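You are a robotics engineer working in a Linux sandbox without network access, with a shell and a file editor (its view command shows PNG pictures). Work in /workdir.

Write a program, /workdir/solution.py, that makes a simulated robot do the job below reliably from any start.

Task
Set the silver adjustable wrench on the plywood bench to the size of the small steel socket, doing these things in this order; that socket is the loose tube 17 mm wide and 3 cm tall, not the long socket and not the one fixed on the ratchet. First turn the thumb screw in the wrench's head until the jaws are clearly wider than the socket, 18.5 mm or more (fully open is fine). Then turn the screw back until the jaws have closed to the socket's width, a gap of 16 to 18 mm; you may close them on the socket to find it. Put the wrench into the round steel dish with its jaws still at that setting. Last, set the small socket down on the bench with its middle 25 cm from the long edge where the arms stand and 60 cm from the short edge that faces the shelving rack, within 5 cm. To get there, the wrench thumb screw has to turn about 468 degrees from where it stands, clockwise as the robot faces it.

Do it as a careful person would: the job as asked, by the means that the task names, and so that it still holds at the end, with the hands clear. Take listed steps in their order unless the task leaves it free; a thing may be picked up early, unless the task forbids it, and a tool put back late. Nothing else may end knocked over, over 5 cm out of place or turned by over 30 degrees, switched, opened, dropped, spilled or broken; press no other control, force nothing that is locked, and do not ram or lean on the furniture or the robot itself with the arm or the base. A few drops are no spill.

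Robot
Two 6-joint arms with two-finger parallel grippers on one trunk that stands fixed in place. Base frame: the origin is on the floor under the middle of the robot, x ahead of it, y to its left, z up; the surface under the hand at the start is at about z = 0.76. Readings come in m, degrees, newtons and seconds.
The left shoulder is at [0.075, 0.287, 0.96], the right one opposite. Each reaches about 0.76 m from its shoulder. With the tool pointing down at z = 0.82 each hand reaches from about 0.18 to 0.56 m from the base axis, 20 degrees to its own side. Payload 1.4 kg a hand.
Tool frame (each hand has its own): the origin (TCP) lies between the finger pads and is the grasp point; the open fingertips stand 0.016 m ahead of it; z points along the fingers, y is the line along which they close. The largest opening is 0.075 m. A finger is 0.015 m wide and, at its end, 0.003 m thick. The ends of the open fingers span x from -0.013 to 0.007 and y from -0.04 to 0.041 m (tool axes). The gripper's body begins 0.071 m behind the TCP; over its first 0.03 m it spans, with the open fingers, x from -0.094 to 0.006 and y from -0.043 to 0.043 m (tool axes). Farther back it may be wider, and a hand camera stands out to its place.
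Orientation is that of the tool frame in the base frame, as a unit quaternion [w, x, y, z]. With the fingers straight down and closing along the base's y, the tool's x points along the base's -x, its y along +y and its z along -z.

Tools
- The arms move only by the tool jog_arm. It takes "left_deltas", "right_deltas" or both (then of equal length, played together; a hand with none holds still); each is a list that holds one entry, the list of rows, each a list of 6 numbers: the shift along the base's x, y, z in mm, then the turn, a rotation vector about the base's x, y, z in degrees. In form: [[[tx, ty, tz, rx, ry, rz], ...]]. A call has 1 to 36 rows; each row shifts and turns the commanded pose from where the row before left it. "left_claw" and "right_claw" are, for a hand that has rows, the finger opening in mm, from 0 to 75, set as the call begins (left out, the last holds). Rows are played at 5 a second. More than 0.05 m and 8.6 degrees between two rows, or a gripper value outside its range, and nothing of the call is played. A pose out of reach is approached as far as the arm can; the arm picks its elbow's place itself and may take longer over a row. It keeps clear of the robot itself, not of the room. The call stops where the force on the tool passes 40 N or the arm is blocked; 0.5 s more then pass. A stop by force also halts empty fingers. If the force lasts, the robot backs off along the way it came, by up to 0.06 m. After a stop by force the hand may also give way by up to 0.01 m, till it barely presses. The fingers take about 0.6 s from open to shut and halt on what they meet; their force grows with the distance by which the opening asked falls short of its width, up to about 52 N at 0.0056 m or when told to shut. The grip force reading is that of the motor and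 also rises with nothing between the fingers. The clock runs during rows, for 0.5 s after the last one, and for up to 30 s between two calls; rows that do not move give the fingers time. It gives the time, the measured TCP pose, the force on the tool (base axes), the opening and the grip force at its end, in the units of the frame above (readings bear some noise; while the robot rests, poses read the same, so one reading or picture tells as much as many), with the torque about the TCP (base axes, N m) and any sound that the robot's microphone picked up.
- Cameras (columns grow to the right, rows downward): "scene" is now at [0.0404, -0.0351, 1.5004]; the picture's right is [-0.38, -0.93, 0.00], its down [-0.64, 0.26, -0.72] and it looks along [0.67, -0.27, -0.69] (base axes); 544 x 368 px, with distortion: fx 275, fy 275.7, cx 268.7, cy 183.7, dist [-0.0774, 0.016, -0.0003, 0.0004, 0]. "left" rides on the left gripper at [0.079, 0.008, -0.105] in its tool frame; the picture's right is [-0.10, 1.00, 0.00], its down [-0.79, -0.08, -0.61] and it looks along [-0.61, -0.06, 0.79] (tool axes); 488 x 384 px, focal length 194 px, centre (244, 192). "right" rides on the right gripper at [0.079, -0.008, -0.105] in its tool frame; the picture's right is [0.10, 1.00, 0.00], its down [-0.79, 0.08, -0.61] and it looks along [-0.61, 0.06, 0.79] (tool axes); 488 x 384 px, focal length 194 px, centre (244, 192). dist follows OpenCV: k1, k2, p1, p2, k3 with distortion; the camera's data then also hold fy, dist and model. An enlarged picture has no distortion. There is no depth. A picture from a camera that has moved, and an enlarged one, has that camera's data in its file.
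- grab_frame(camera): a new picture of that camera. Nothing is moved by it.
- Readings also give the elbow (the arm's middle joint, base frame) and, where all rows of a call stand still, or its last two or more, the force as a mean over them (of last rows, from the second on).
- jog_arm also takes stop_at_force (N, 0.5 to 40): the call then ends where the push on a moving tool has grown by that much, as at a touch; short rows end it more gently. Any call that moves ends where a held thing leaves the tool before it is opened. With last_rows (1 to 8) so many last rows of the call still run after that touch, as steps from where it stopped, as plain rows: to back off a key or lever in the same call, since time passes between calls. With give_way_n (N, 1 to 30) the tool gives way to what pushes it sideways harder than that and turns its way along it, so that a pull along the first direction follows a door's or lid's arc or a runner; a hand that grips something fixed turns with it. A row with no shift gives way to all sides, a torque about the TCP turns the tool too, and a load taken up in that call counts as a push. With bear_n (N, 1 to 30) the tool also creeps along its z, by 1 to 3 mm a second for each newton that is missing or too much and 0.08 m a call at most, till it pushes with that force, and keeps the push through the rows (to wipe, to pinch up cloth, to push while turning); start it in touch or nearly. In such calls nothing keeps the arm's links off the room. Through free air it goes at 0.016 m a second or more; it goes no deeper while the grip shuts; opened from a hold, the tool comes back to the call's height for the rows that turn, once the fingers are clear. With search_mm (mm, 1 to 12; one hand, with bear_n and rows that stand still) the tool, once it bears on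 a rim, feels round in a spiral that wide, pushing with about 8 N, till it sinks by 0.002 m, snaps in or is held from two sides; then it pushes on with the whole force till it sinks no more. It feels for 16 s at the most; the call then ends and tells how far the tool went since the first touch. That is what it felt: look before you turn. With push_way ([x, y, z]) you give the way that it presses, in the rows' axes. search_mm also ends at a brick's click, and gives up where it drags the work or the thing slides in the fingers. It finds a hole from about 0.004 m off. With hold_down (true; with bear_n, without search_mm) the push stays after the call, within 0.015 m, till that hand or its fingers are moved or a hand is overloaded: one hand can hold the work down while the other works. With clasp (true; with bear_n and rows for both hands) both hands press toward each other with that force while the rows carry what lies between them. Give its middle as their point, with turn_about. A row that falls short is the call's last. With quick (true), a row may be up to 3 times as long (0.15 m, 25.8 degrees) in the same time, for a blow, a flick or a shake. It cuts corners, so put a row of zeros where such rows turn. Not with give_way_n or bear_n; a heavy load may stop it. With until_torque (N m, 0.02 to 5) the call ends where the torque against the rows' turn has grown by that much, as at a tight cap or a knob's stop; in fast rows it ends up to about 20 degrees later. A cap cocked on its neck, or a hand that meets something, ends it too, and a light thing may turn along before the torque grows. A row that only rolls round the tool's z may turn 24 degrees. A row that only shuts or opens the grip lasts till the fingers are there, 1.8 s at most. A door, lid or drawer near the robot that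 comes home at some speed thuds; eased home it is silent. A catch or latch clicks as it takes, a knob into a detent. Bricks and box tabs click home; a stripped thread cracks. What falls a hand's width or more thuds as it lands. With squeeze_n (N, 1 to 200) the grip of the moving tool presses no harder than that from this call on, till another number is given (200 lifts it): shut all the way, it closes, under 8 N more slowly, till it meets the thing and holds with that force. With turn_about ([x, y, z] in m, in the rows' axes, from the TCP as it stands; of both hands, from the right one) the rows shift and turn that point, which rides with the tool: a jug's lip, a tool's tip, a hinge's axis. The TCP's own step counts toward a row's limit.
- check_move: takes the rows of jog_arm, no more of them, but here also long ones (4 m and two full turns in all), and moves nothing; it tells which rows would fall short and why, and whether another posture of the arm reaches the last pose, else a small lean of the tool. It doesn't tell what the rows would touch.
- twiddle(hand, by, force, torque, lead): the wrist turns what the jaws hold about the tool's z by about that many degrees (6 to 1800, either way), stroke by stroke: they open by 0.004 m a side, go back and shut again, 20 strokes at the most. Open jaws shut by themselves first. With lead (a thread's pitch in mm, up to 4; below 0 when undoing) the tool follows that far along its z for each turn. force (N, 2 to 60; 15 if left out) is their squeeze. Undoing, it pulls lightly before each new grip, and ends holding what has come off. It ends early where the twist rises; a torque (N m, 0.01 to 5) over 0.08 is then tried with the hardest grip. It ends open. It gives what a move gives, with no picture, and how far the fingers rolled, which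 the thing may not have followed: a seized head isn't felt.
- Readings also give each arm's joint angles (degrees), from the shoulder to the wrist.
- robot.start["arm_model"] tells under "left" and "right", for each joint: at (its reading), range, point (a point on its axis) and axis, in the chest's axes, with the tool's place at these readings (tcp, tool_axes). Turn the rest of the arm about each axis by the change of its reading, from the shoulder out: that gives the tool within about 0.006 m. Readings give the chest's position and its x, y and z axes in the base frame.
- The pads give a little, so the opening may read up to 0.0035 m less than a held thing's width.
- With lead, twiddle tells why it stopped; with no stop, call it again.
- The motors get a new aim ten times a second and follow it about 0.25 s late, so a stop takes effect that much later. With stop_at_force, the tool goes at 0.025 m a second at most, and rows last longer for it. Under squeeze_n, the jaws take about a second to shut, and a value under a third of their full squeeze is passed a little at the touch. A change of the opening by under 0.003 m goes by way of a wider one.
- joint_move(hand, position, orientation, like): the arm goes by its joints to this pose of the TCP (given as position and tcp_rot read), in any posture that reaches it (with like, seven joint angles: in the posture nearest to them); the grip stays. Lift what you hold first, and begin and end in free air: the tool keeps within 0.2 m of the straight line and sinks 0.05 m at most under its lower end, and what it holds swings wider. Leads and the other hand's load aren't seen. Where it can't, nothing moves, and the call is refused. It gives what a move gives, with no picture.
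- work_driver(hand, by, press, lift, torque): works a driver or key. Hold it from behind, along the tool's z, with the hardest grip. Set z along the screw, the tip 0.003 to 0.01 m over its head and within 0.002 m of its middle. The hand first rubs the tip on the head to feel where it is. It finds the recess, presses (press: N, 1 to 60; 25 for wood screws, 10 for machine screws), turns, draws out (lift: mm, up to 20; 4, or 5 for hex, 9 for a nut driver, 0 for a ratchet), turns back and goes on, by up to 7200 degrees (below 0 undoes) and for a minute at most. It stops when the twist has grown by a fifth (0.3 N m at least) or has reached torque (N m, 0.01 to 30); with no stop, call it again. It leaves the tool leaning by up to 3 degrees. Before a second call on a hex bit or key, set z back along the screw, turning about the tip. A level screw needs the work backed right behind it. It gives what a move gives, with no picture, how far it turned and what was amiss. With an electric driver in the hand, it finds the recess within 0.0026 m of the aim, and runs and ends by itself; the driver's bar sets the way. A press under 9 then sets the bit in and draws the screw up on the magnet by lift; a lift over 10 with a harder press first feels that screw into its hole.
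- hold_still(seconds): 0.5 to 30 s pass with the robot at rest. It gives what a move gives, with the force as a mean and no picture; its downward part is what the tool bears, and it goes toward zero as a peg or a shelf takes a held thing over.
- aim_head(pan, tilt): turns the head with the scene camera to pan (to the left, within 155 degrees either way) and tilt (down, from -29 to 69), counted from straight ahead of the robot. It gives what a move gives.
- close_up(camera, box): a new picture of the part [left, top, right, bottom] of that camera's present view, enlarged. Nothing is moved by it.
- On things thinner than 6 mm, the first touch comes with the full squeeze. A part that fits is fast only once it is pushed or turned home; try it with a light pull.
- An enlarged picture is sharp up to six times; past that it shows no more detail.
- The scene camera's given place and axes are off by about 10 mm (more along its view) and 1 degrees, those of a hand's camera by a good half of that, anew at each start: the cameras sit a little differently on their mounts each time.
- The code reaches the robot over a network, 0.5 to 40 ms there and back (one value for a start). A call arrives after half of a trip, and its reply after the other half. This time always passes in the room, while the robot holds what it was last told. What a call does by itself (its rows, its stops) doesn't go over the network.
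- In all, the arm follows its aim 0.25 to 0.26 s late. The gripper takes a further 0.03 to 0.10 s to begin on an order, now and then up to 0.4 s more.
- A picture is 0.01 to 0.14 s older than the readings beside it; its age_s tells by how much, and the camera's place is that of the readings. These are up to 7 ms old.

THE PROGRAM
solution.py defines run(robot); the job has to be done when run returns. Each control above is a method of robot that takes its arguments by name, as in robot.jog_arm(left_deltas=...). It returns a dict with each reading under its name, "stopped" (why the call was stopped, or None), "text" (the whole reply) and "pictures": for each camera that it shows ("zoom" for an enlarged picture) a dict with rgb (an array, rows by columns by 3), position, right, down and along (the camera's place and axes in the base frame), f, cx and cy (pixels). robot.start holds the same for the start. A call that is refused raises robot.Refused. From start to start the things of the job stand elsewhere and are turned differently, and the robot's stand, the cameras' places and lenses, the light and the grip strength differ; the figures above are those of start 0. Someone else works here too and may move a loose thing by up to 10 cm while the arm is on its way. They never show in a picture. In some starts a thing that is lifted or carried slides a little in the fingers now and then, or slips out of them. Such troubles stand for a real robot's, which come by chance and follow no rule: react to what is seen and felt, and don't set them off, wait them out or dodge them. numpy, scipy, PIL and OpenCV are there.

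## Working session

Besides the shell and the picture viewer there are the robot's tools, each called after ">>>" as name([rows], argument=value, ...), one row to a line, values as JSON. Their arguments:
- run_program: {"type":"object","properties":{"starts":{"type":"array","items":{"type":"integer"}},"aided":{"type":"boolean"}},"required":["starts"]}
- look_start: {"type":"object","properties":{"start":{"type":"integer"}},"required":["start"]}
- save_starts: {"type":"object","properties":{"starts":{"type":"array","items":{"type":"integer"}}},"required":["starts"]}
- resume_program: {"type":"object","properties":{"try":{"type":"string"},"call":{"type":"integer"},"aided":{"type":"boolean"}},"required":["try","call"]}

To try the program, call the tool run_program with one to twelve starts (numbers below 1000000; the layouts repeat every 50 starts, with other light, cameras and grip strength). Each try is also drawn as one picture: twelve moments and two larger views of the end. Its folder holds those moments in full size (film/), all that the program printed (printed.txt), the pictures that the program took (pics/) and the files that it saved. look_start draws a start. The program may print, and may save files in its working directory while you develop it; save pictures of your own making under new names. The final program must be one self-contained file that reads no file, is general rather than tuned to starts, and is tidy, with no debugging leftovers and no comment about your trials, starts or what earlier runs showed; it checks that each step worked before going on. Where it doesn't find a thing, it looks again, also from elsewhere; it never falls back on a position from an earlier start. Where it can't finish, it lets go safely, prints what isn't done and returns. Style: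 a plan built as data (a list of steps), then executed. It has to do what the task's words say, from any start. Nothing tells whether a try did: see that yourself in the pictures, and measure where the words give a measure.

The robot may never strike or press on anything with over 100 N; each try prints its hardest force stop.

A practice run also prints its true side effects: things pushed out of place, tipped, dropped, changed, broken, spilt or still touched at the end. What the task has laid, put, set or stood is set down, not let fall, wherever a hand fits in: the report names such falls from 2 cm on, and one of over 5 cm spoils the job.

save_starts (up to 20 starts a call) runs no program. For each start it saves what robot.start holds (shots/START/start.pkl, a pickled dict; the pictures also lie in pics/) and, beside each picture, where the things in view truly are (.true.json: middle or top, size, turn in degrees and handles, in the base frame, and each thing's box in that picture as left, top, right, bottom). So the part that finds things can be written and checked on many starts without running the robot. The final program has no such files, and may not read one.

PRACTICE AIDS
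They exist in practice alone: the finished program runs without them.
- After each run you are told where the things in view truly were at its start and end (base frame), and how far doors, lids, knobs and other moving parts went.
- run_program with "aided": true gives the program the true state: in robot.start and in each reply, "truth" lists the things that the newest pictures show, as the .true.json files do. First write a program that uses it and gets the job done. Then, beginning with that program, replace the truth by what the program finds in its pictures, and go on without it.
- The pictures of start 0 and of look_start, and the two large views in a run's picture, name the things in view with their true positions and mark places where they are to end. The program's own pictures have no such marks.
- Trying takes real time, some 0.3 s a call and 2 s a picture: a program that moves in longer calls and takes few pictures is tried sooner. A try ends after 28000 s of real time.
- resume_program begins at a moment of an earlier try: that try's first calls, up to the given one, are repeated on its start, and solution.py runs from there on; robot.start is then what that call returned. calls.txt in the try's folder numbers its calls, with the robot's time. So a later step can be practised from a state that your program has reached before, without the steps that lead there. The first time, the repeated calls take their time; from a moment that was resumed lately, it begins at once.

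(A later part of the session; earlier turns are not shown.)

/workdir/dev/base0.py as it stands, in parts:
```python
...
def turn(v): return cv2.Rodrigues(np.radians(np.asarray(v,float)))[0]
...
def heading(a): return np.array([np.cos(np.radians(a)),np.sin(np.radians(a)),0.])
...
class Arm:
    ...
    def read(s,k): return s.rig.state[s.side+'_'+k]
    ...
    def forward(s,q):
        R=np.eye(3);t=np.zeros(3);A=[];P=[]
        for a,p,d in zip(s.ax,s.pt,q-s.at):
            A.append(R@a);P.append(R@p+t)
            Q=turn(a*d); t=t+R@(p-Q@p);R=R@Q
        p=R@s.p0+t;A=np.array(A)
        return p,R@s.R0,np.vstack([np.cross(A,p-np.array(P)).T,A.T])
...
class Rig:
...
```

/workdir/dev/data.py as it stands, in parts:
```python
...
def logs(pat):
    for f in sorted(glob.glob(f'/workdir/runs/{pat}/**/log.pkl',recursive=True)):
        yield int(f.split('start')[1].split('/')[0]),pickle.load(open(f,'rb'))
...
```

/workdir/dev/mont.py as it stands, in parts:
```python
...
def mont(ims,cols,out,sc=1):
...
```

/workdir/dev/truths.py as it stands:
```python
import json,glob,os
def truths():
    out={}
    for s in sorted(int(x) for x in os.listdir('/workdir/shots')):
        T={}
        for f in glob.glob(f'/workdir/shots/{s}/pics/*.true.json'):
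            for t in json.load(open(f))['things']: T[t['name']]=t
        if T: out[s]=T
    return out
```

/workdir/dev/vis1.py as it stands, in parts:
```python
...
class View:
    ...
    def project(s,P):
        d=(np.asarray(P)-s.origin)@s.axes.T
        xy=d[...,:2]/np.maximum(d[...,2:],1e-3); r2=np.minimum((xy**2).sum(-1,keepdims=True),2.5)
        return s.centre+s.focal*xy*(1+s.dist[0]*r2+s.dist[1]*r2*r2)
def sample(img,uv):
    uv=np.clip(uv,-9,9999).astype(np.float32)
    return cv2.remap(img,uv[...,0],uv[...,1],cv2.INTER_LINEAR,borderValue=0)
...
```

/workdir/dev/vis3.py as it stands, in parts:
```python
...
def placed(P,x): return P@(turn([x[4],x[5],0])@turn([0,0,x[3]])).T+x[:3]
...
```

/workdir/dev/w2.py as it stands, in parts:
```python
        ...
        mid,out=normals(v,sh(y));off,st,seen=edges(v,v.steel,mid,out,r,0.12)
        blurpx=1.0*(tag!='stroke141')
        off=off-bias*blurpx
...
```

View /workdir/dev/m.png

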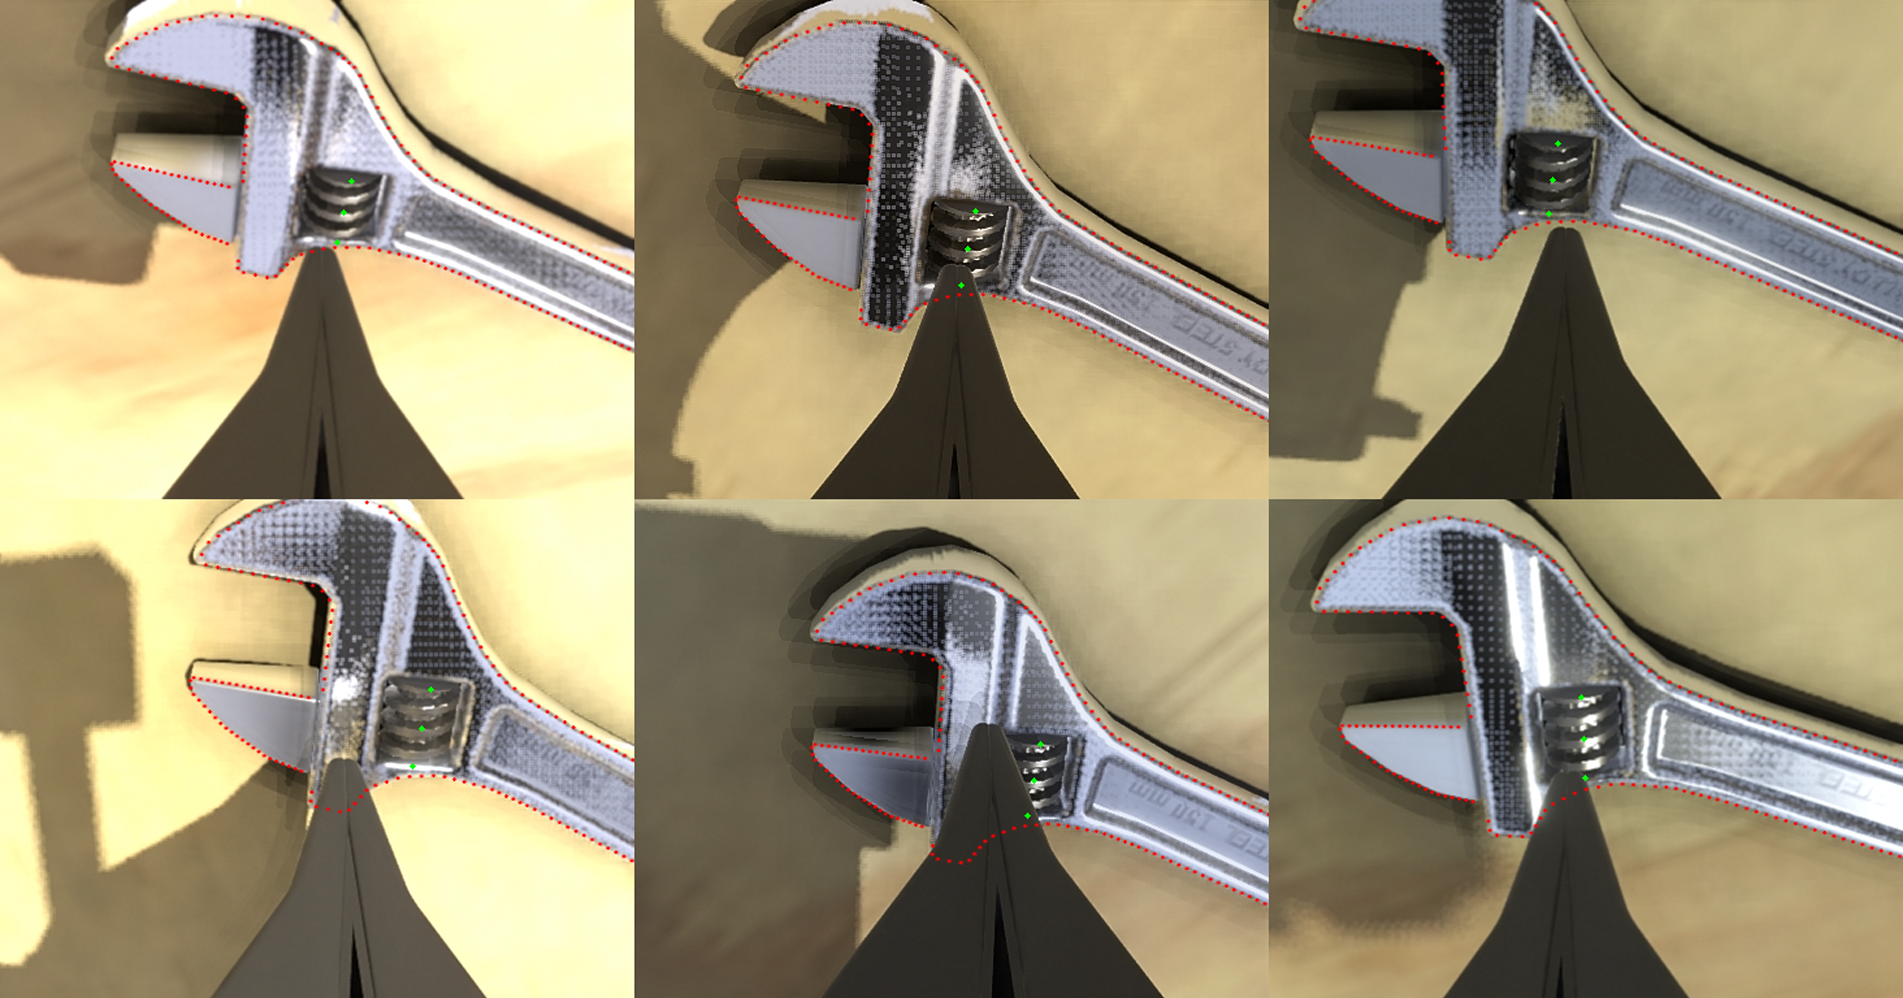

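```bash
cd /workdir && sed -i "s/blurpx=1.0\*(tag!='stroke141')/blurpx=1.0/" dev/w2.py && cat >> dev/w2.py <<'E'
ims=[]
for z in (0.005,0.009):
  for tag in ('stroke141','grasp250'):
    tot=0;n=0
    gx,gy=np.meshgrid(np.arange(-0.032,0.022,0.00008),np.arange(-0.034,0.02,0.00008))
    for e in E:
        if e[4]==tag:
            v,y=e[:2];uv=v.project(placed(np.dstack([gx,gy,gx*0+z]),y));w=sample(v.clear,uv)[...,None]>0.99
            tot=tot+w*sample(v.rgb[...,::-1].astype(np.float32),uv);n=n+w
    im=np.clip(tot/np.maximum(n,1)*1.3,0,255).astype(np.uint8)
    for a in np.arange(-30,21,5):
        im[int((a+34)/0.08),::3]=(0,0,255) if a==0 else (0,200,0);im[::3,int((a+32)/0.08)]=(0,0,255) if a==0 else (0,200,0)
    ims.append(im)
mont(ims,2,'/workdir/dev/m.png',1)
E
python3 dev/w2.py | tail -42
```

```text
11 0.156 0.55 0.01
12 0.156 0.55 0.02
13 0.156 0.55 0.02
[[-17.9 -31.6   8.1   0.9  -0.1  -0.4]
 [-18.2 -16.7  10.5  -0.3  -0.    0. ]
 [-16.5 -14.7  11.3  -0.7  -0.5   0.3]
 [ 14.3 -13.2  10.6   0.1   0.1  -0.4]
 [ 14.7  -8.   10.8  -0.    0.2  -0.2]
 [ 10.7  -5.3   9.4   0.   -0.6  -0.1]
 [  8.6  -0.8   8.8  -0.1  -0.1  -0.2]
 [  7.9   4.2   8.5  -0.   -0.1  -0.5]
 [  9.1  11.6   8.    0.7   0.3  -1. ]
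 [ 11.8  18.6   7.4   0.6  -0.7  -1.3]
 [ 27.3  56.3   7.3   0.1   0.   -0.7]
 [ 44.   96.6   7.1  -0.2   1.3   0.1]
 [ 44.4 101.4   7.6   0.2   0.1   0.6]
 [ 40.4 106.7   7.3   0.2   0.4   0.3]
 [ 34.1 107.5   7.1   0.4   0.5   0.1]
 [ 29.  103.8   7.3   0.3   0.5   0.3]
 [ 11.2  54.6   7.9   0.5   0.3  -0.1]
 [ -2.   21.4   8.4  -0.2   0.1  -0.3]
 [ -5.3  14.3   8.9  -0.6   0.    0.1]
 [ -8.3   9.2   9.    0.    0.2   0. ]
 [-14.1   3.6   9.    0.2  -0.2   0. ]
 [-23.1  -2.4   8.9  -0.8  -1.2  -0.1]
 [-25.8  -5.4   9.6   0.5   0.3  -0.4]
 [-29.  -10.3  10.9  -0.4   0.4  -0.1]
 [-29.7 -15.1  10.6  -0.7   0.6   0.1]
 [-28.6 -20.4  10.1  -0.7   0.3   0.1]
 [-25.8 -25.7   9.5  -0.5  -0.    0.2]
 [-20.5 -31.4   8.6   0.3  -0.2   0.1]
 [-18.5 -15.4  11.2  -0.6  -0.7   1.2]
 [-17.9 -31.7   8.7   0.   -0.5   0.7]
 [-15.6 -31.5   8.3   0.8  -0.3   0.3]
 [-11.4 -26.6   9.    0.5   0.1   0.4]
 [ -7.8 -20.2   9.8   0.1   0.    0.4]
 [ -6.6 -14.8  10.3  -0.3  -0.1   0.3]]
tile 21 3.2 9.5
grasp700 11 1.4 3.9
grasp250 11 -0.6 2.7
stroke140 11 0.5 2.2
stroke141 11 0.2 1.7Traceback (most recent call last):
  File "/workdir/dev/w2.py", line 86, in <module>
    im[int((a+34)/0.08),::3]=(0,0,255) if a==0 else (0,200,0);im[::3,int((a+32)/0.08)]=(0,0,255) if a==0 else (0,200,0)
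    ~~^^^^^^^^^^^^^^^^^^^^^^
IndexError: index 675 is out of bounds for axis 0 with size 675
```

View /workdir/dev/m.png

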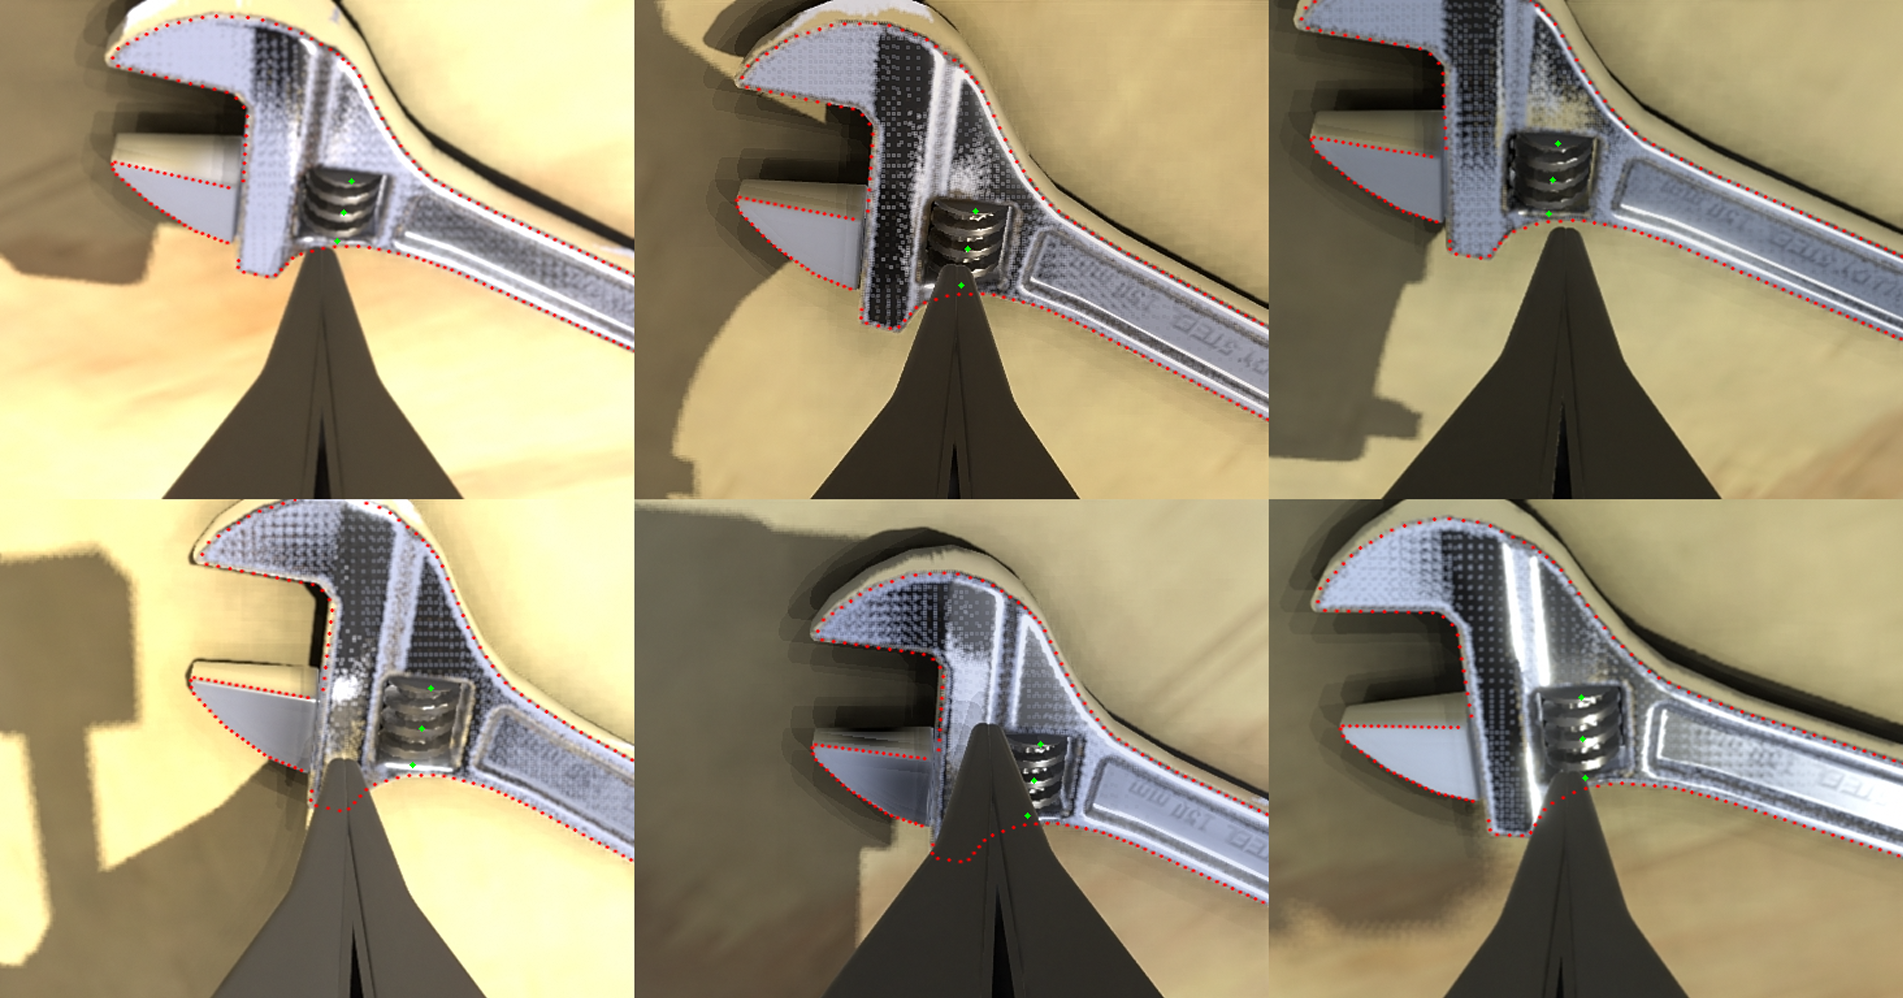

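```bash
cd /workdir && sed -i "s/np.arange(-30,21,5)/np.arange(-30,16,5)/; s/for z in (0.005,0.009)/for z in (0.009,)/" dev/w2.py && python3 dev/w2.py | tail -1
```

```text
stroke141 11 0.2 1.7
```

View /workdir/dev/m.png

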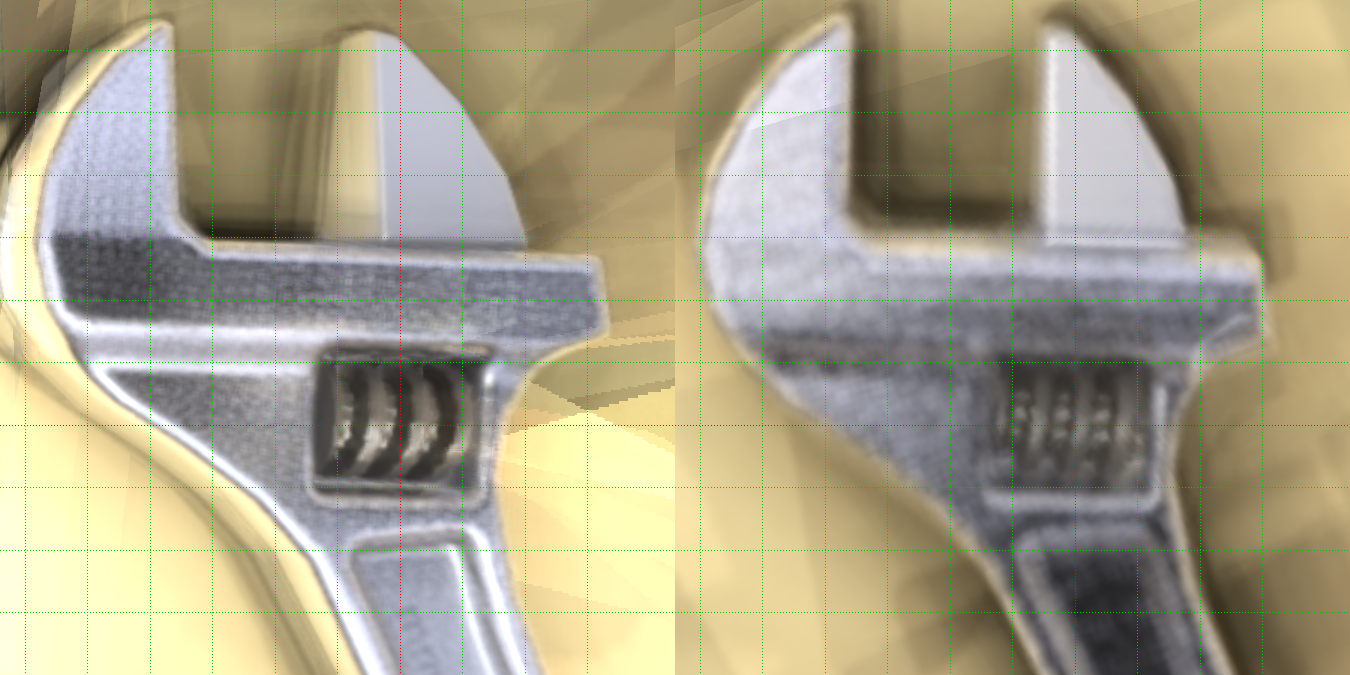

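```bash
cd /workdir && python3 - <<'E'
exec(open('/workdir/dev/vis3.py').read())
from truths import truths
V,nb=pickle.load(open('/workdir/dev/wmodel.pkl','rb'))
V[nb:,0]+=15.65
V=(V+[0.4,0.5,0])@turn([0,0,-2.5]).T
V[nb:,0]-=15.65
print([tuple(float(x) for x in r) for r in V[:nb].round(1)]);print([tuple(float(x) for x in r) for r in V[nb:].round(1)])
st=pickle.load(open('/workdir/shots/0/start.pkl','rb'))
for side in ('left','right'):
    m=st['arm_model'][side]
    for k in m: print(side,k,np.array(m[k]).round(4).tolist())
print(st['pictures']['left']['right'],st['pictures']['left']['position'])
class Rb: start=st
g=Rig(Rb)
for a in (g.left,g.right):
    R=np.eye(3);t=np.zeros(3)
    q=np.array([0,0,90,0,90,0.])
    for ax,p,d in zip(a.ax,a.pt,q-a.at):
        print((R@ax).round(3),(R@p+t).round(4));Q=turn(ax*d); t=t+R@(p-Q@p);R=R@Q
    print(a.forward(q)[:2])
T=truths();d=[]
for s,t in T.items():
    if len(t)<4 or not all(k in t for k in('adjustable wrench','steel parts dish','small 7/16 inch socket')): continue
    w=t['adjustable wrench'];W=np.array(w['centre']);S=np.array(t['small 7/16 inch socket']['centre']);D=np.array(t['steel parts dish']['centre'])
    L=W+np.linspace(-0.076,0.076,30)[:,None]*heading(w['yaw'])
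    d.append([s,np.linalg.norm((S-D)[:2])-0.074,np.linalg.norm((L-S)[:,:2],axis=1).min(),np.linalg.norm((L-D)[:,:2],axis=1).min()-0.074])
d=np.array(d);print(len(d))
for k in (1,2,3): print(d[np.argsort(d[:,k])[:5]][:,[0,k]].round(3).tolist())
for s,L in logs('011_start122'):
    for e in L:
        t={t['name']:t for t in e['truth']}
        print(e['tag'],e['state']['clock'],t.get('steel parts dish',{}).get('centre'),end='; ')
E
```

```text
[(-18.9, -30.4, 8.1), (-18.5, -15.4, 10.5), (-16.7, -13.5, 11.3), (14.1, -13.3, 10.6), (14.7, -8.2, 10.8), (10.9, -5.3, 9.4), (9.0, -0.7, 8.8), (8.5, 4.4, 8.5), (10.1, 11.7, 8.0), (13.1, 18.5, 7.4), (30.1, 55.6, 7.3), (48.6, 95.0, 7.1), (49.2, 99.8, 7.6), (45.4, 105.3, 7.3), (39.2, 106.4, 7.1), (33.9, 102.9, 7.3), (14.0, 54.5, 7.9), (-0.7, 21.9, 8.4), (-4.3, 15.0, 8.9), (-7.4, 10.0, 9.0), (-13.6, 4.7, 9.0), (-22.8, -0.9, 8.9), (-25.6, -3.7, 9.6), (-29.0, -8.5, 10.9), (-29.9, -13.3, 10.6), (-29.1, -18.6, 10.1), (-26.5, -24.1, 9.5), (-21.4, -30.0, 8.6)]
[(-18.8, -14.8, 11.2), (-18.9, -31.0, 8.7), (-16.6, -30.9, 8.3), (-12.1, -26.3, 9.0), (-8.3, -20.0, 9.8), (-6.8, -14.7, 10.3)]
left at [41.05, 10.44, 0.0, 90.05, 79.3, 89.98, 40.83]
left range [[-148.0, 173.0], [-88.0, 118.0], [0.0, 0.0], [2.0, 175.0], [-88.0, 88.0], [2.0, 178.0], [-118.0, 118.0]]
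left point [[0.06, 0.3, -0.0409], [0.0751, 0.2868, 0.0], [0.0751, 0.2868, 0.0], [0.1111, 0.2554, 0.2596], [0.3011, 0.0901, 0.274], [0.3311, 0.064, 0.2002], [0.3014, 0.0898, 0.1647]]
left axis [[0.0, 0.0, -1.0], [0.6567, 0.7542, 0.0], [0.0, 0.0, 0.0], [0.6567, 0.7542, 0.0], [0.6567, 0.7542, 0.0], [0.7542, -0.6566, 0.0037], [-0.0026, 0.0027, 1.0]]Traceback (most recent call last):
  File "<stdin>", line 11, in <module>
numpy._core._exceptions._UFuncOutputCastingError: Cannot cast ufunc 'multiply' output from dtype('float64') to dtype('bool') with casting rule 'same_kind'
```

```bash
cd /workdir && python3 - <<'E'
exec(open('/workdir/dev/vis3.py').read())
from truths import truths
st=pickle.load(open('/workdir/shots/0/start.pkl','rb'))
print(st['arm_model']['left'].keys(),st['pictures']['left']['right'],st['pictures']['left']['position'])
for s in (0,7):
  st=pickle.load(open(f'/workdir/shots/{s}/start.pkl','rb'))
  class Rb: start=st
  g=Rig(Rb)
  for a in (g.left,g.right):
    R=np.eye(3);t=np.zeros(3)
    q=np.array([0,0,90,0,90,0.])
    for ax,p,d in zip(a.ax,a.pt,q-a.at):
        if s==0: print((R@ax).round(3),(R@p+t).round(4))
        Q=turn(ax*d); t=t+R@(p-Q@p);R=R@Q
    print(a.forward(q)[0],a.forward(q)[1].ravel())
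T=truths();d=[]
for s,t in T.items():
    if len(t)<4 or not all(k in t for k in('adjustable wrench','steel parts dish','small 7/16 inch socket')): continue
    w=t['adjustable wrench'];W=np.array(w['centre']);S=np.array(t['small 7/16 inch socket']['centre']);D=np.array(t['steel parts dish']['centre'])
    L=W+np.linspace(-0.076,0.076,30)[:,None]*heading(w['yaw'])
    d.append([s,np.linalg.norm((S-D)[:2])-0.074,np.linalg.norm((L-S)[:,:2],axis=1).min(),np.linalg.norm((L-D)[:,:2],axis=1).min()-0.074])
d=np.array(d);print(len(d))
for k in (1,2,3): print(d[np.argsort(d[:,k])[:5]][:,[0,k]].round(3).tolist())
for s,L in logs('011_start122'):
    for e in L:
        t={t['name']:t for t in e['truth']}
        print(e['tag'],e['state']['clock'],t.get('steel parts dish',{}).get('centre'),end='; ')
E
```

```text
dict_keys(['at', 'range', 'point', 'axis', 'slides', 'tcp', 'tool_axes']) [ 0.1032  0.9946 -0.0034] [0.1777 0.0989 1.0993]
[ 0.  0. -1.] [0.06   0.3001 0.9192]
[-0.  1.  0.] [0.0801 0.3001 0.9601]
[-0.  1.  0.] [0.08   0.3    1.2241]
[-0.  1.  0.] [0.325  0.3001 1.2841]
[-0.  0.  1.] [0.3989 0.3002 1.3236]
[-1. -0. -0.] [0.4343 0.3001 1.2841]
[0.5653 0.3001 1.2401] [ 0.0001 -0.0001  1.      0.      1.      0.0001 -1.      0.      0.0001]
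[0. 0. 1.] [ 0.06   -0.2999  0.9192]
[-0.  1.  0.] [ 0.08   -0.2999  0.9601]
[-0.  1. -0.] [ 0.08   -0.2999  1.2241]
[-0.  1.  0.] [ 0.325  -0.2999  1.2841]
[ 0.  0. -1.] [ 0.3989 -0.2999  1.3236]
[1. 0. 0.] [ 0.4343 -0.2998  1.2841]
[ 0.5652 -0.2999  1.2402] [ 0.     -0.0001  1.     -0.      1.      0.0001 -1.     -0.      0.    ]
[0.5654 0.2999 1.2398] [-0.0002  0.      1.      0.0001  1.     -0.     -1.      0.0001 -0.0002]
[ 0.5653 -0.3     1.2399] [ 0.      0.      1.      0.0001  1.     -0.     -1.      0.0001  0.    ]
50
[[25.0, 0.046], [33.0, 0.046], [20.0, 0.051], [1.0, 0.052], [49.0, 0.055]]
[[28.0, 0.051], [4.0, 0.055], [24.0, 0.059], [42.0, 0.064], [8.0, 0.065]]
[[7.0, 0.045], [48.0, 0.049], [46.0, 0.069], [4.0, 0.074], [14.0, 0.081]]
fopen 7.4 [0.458, -0.186, 0.781]; fshut 9.5 [0.458, -0.186, 0.781]; fopen 9.5 [0.458, -0.186, 0.781]; fshut 11.5 [0.458, -0.186, 0.781]; bench 13.1 [0.458, -0.186, 0.781]; bench 15.2 [0.458, -0.186, 0.781]; bench 16.6 [0.458, -0.186, 0.781]; tile 16.6 [0.458, -0.186, 0.781]; tile 16.6 [0.458, -0.186, 0.781]; tile 16.6 [0.458, -0.186, 0.781]; tile 16.6 [0.458, -0.186, 0.781]; tile 16.6 [0.458, -0.186, 0.781]; grasp70 22.2 [0.458, -0.186, 0.781]; grasp70 22.2 [0.458, -0.186, 0.781]; grasp25 24.3 [0.458, -0.186, 0.781]; stroke14 39.3 [0.458, -0.186, 0.781]; stroke14 39.3 [0.458, -0.186, 0.781]; socket80 50.4 [0.458, -0.186, 0.781]; socket80 50.4 [0.458, -0.186, 0.781]; socket40 52.3 [0.405, -0.214, 0.781]; dish80 62.6 [0.405, -0.214, 0.781]; 
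```

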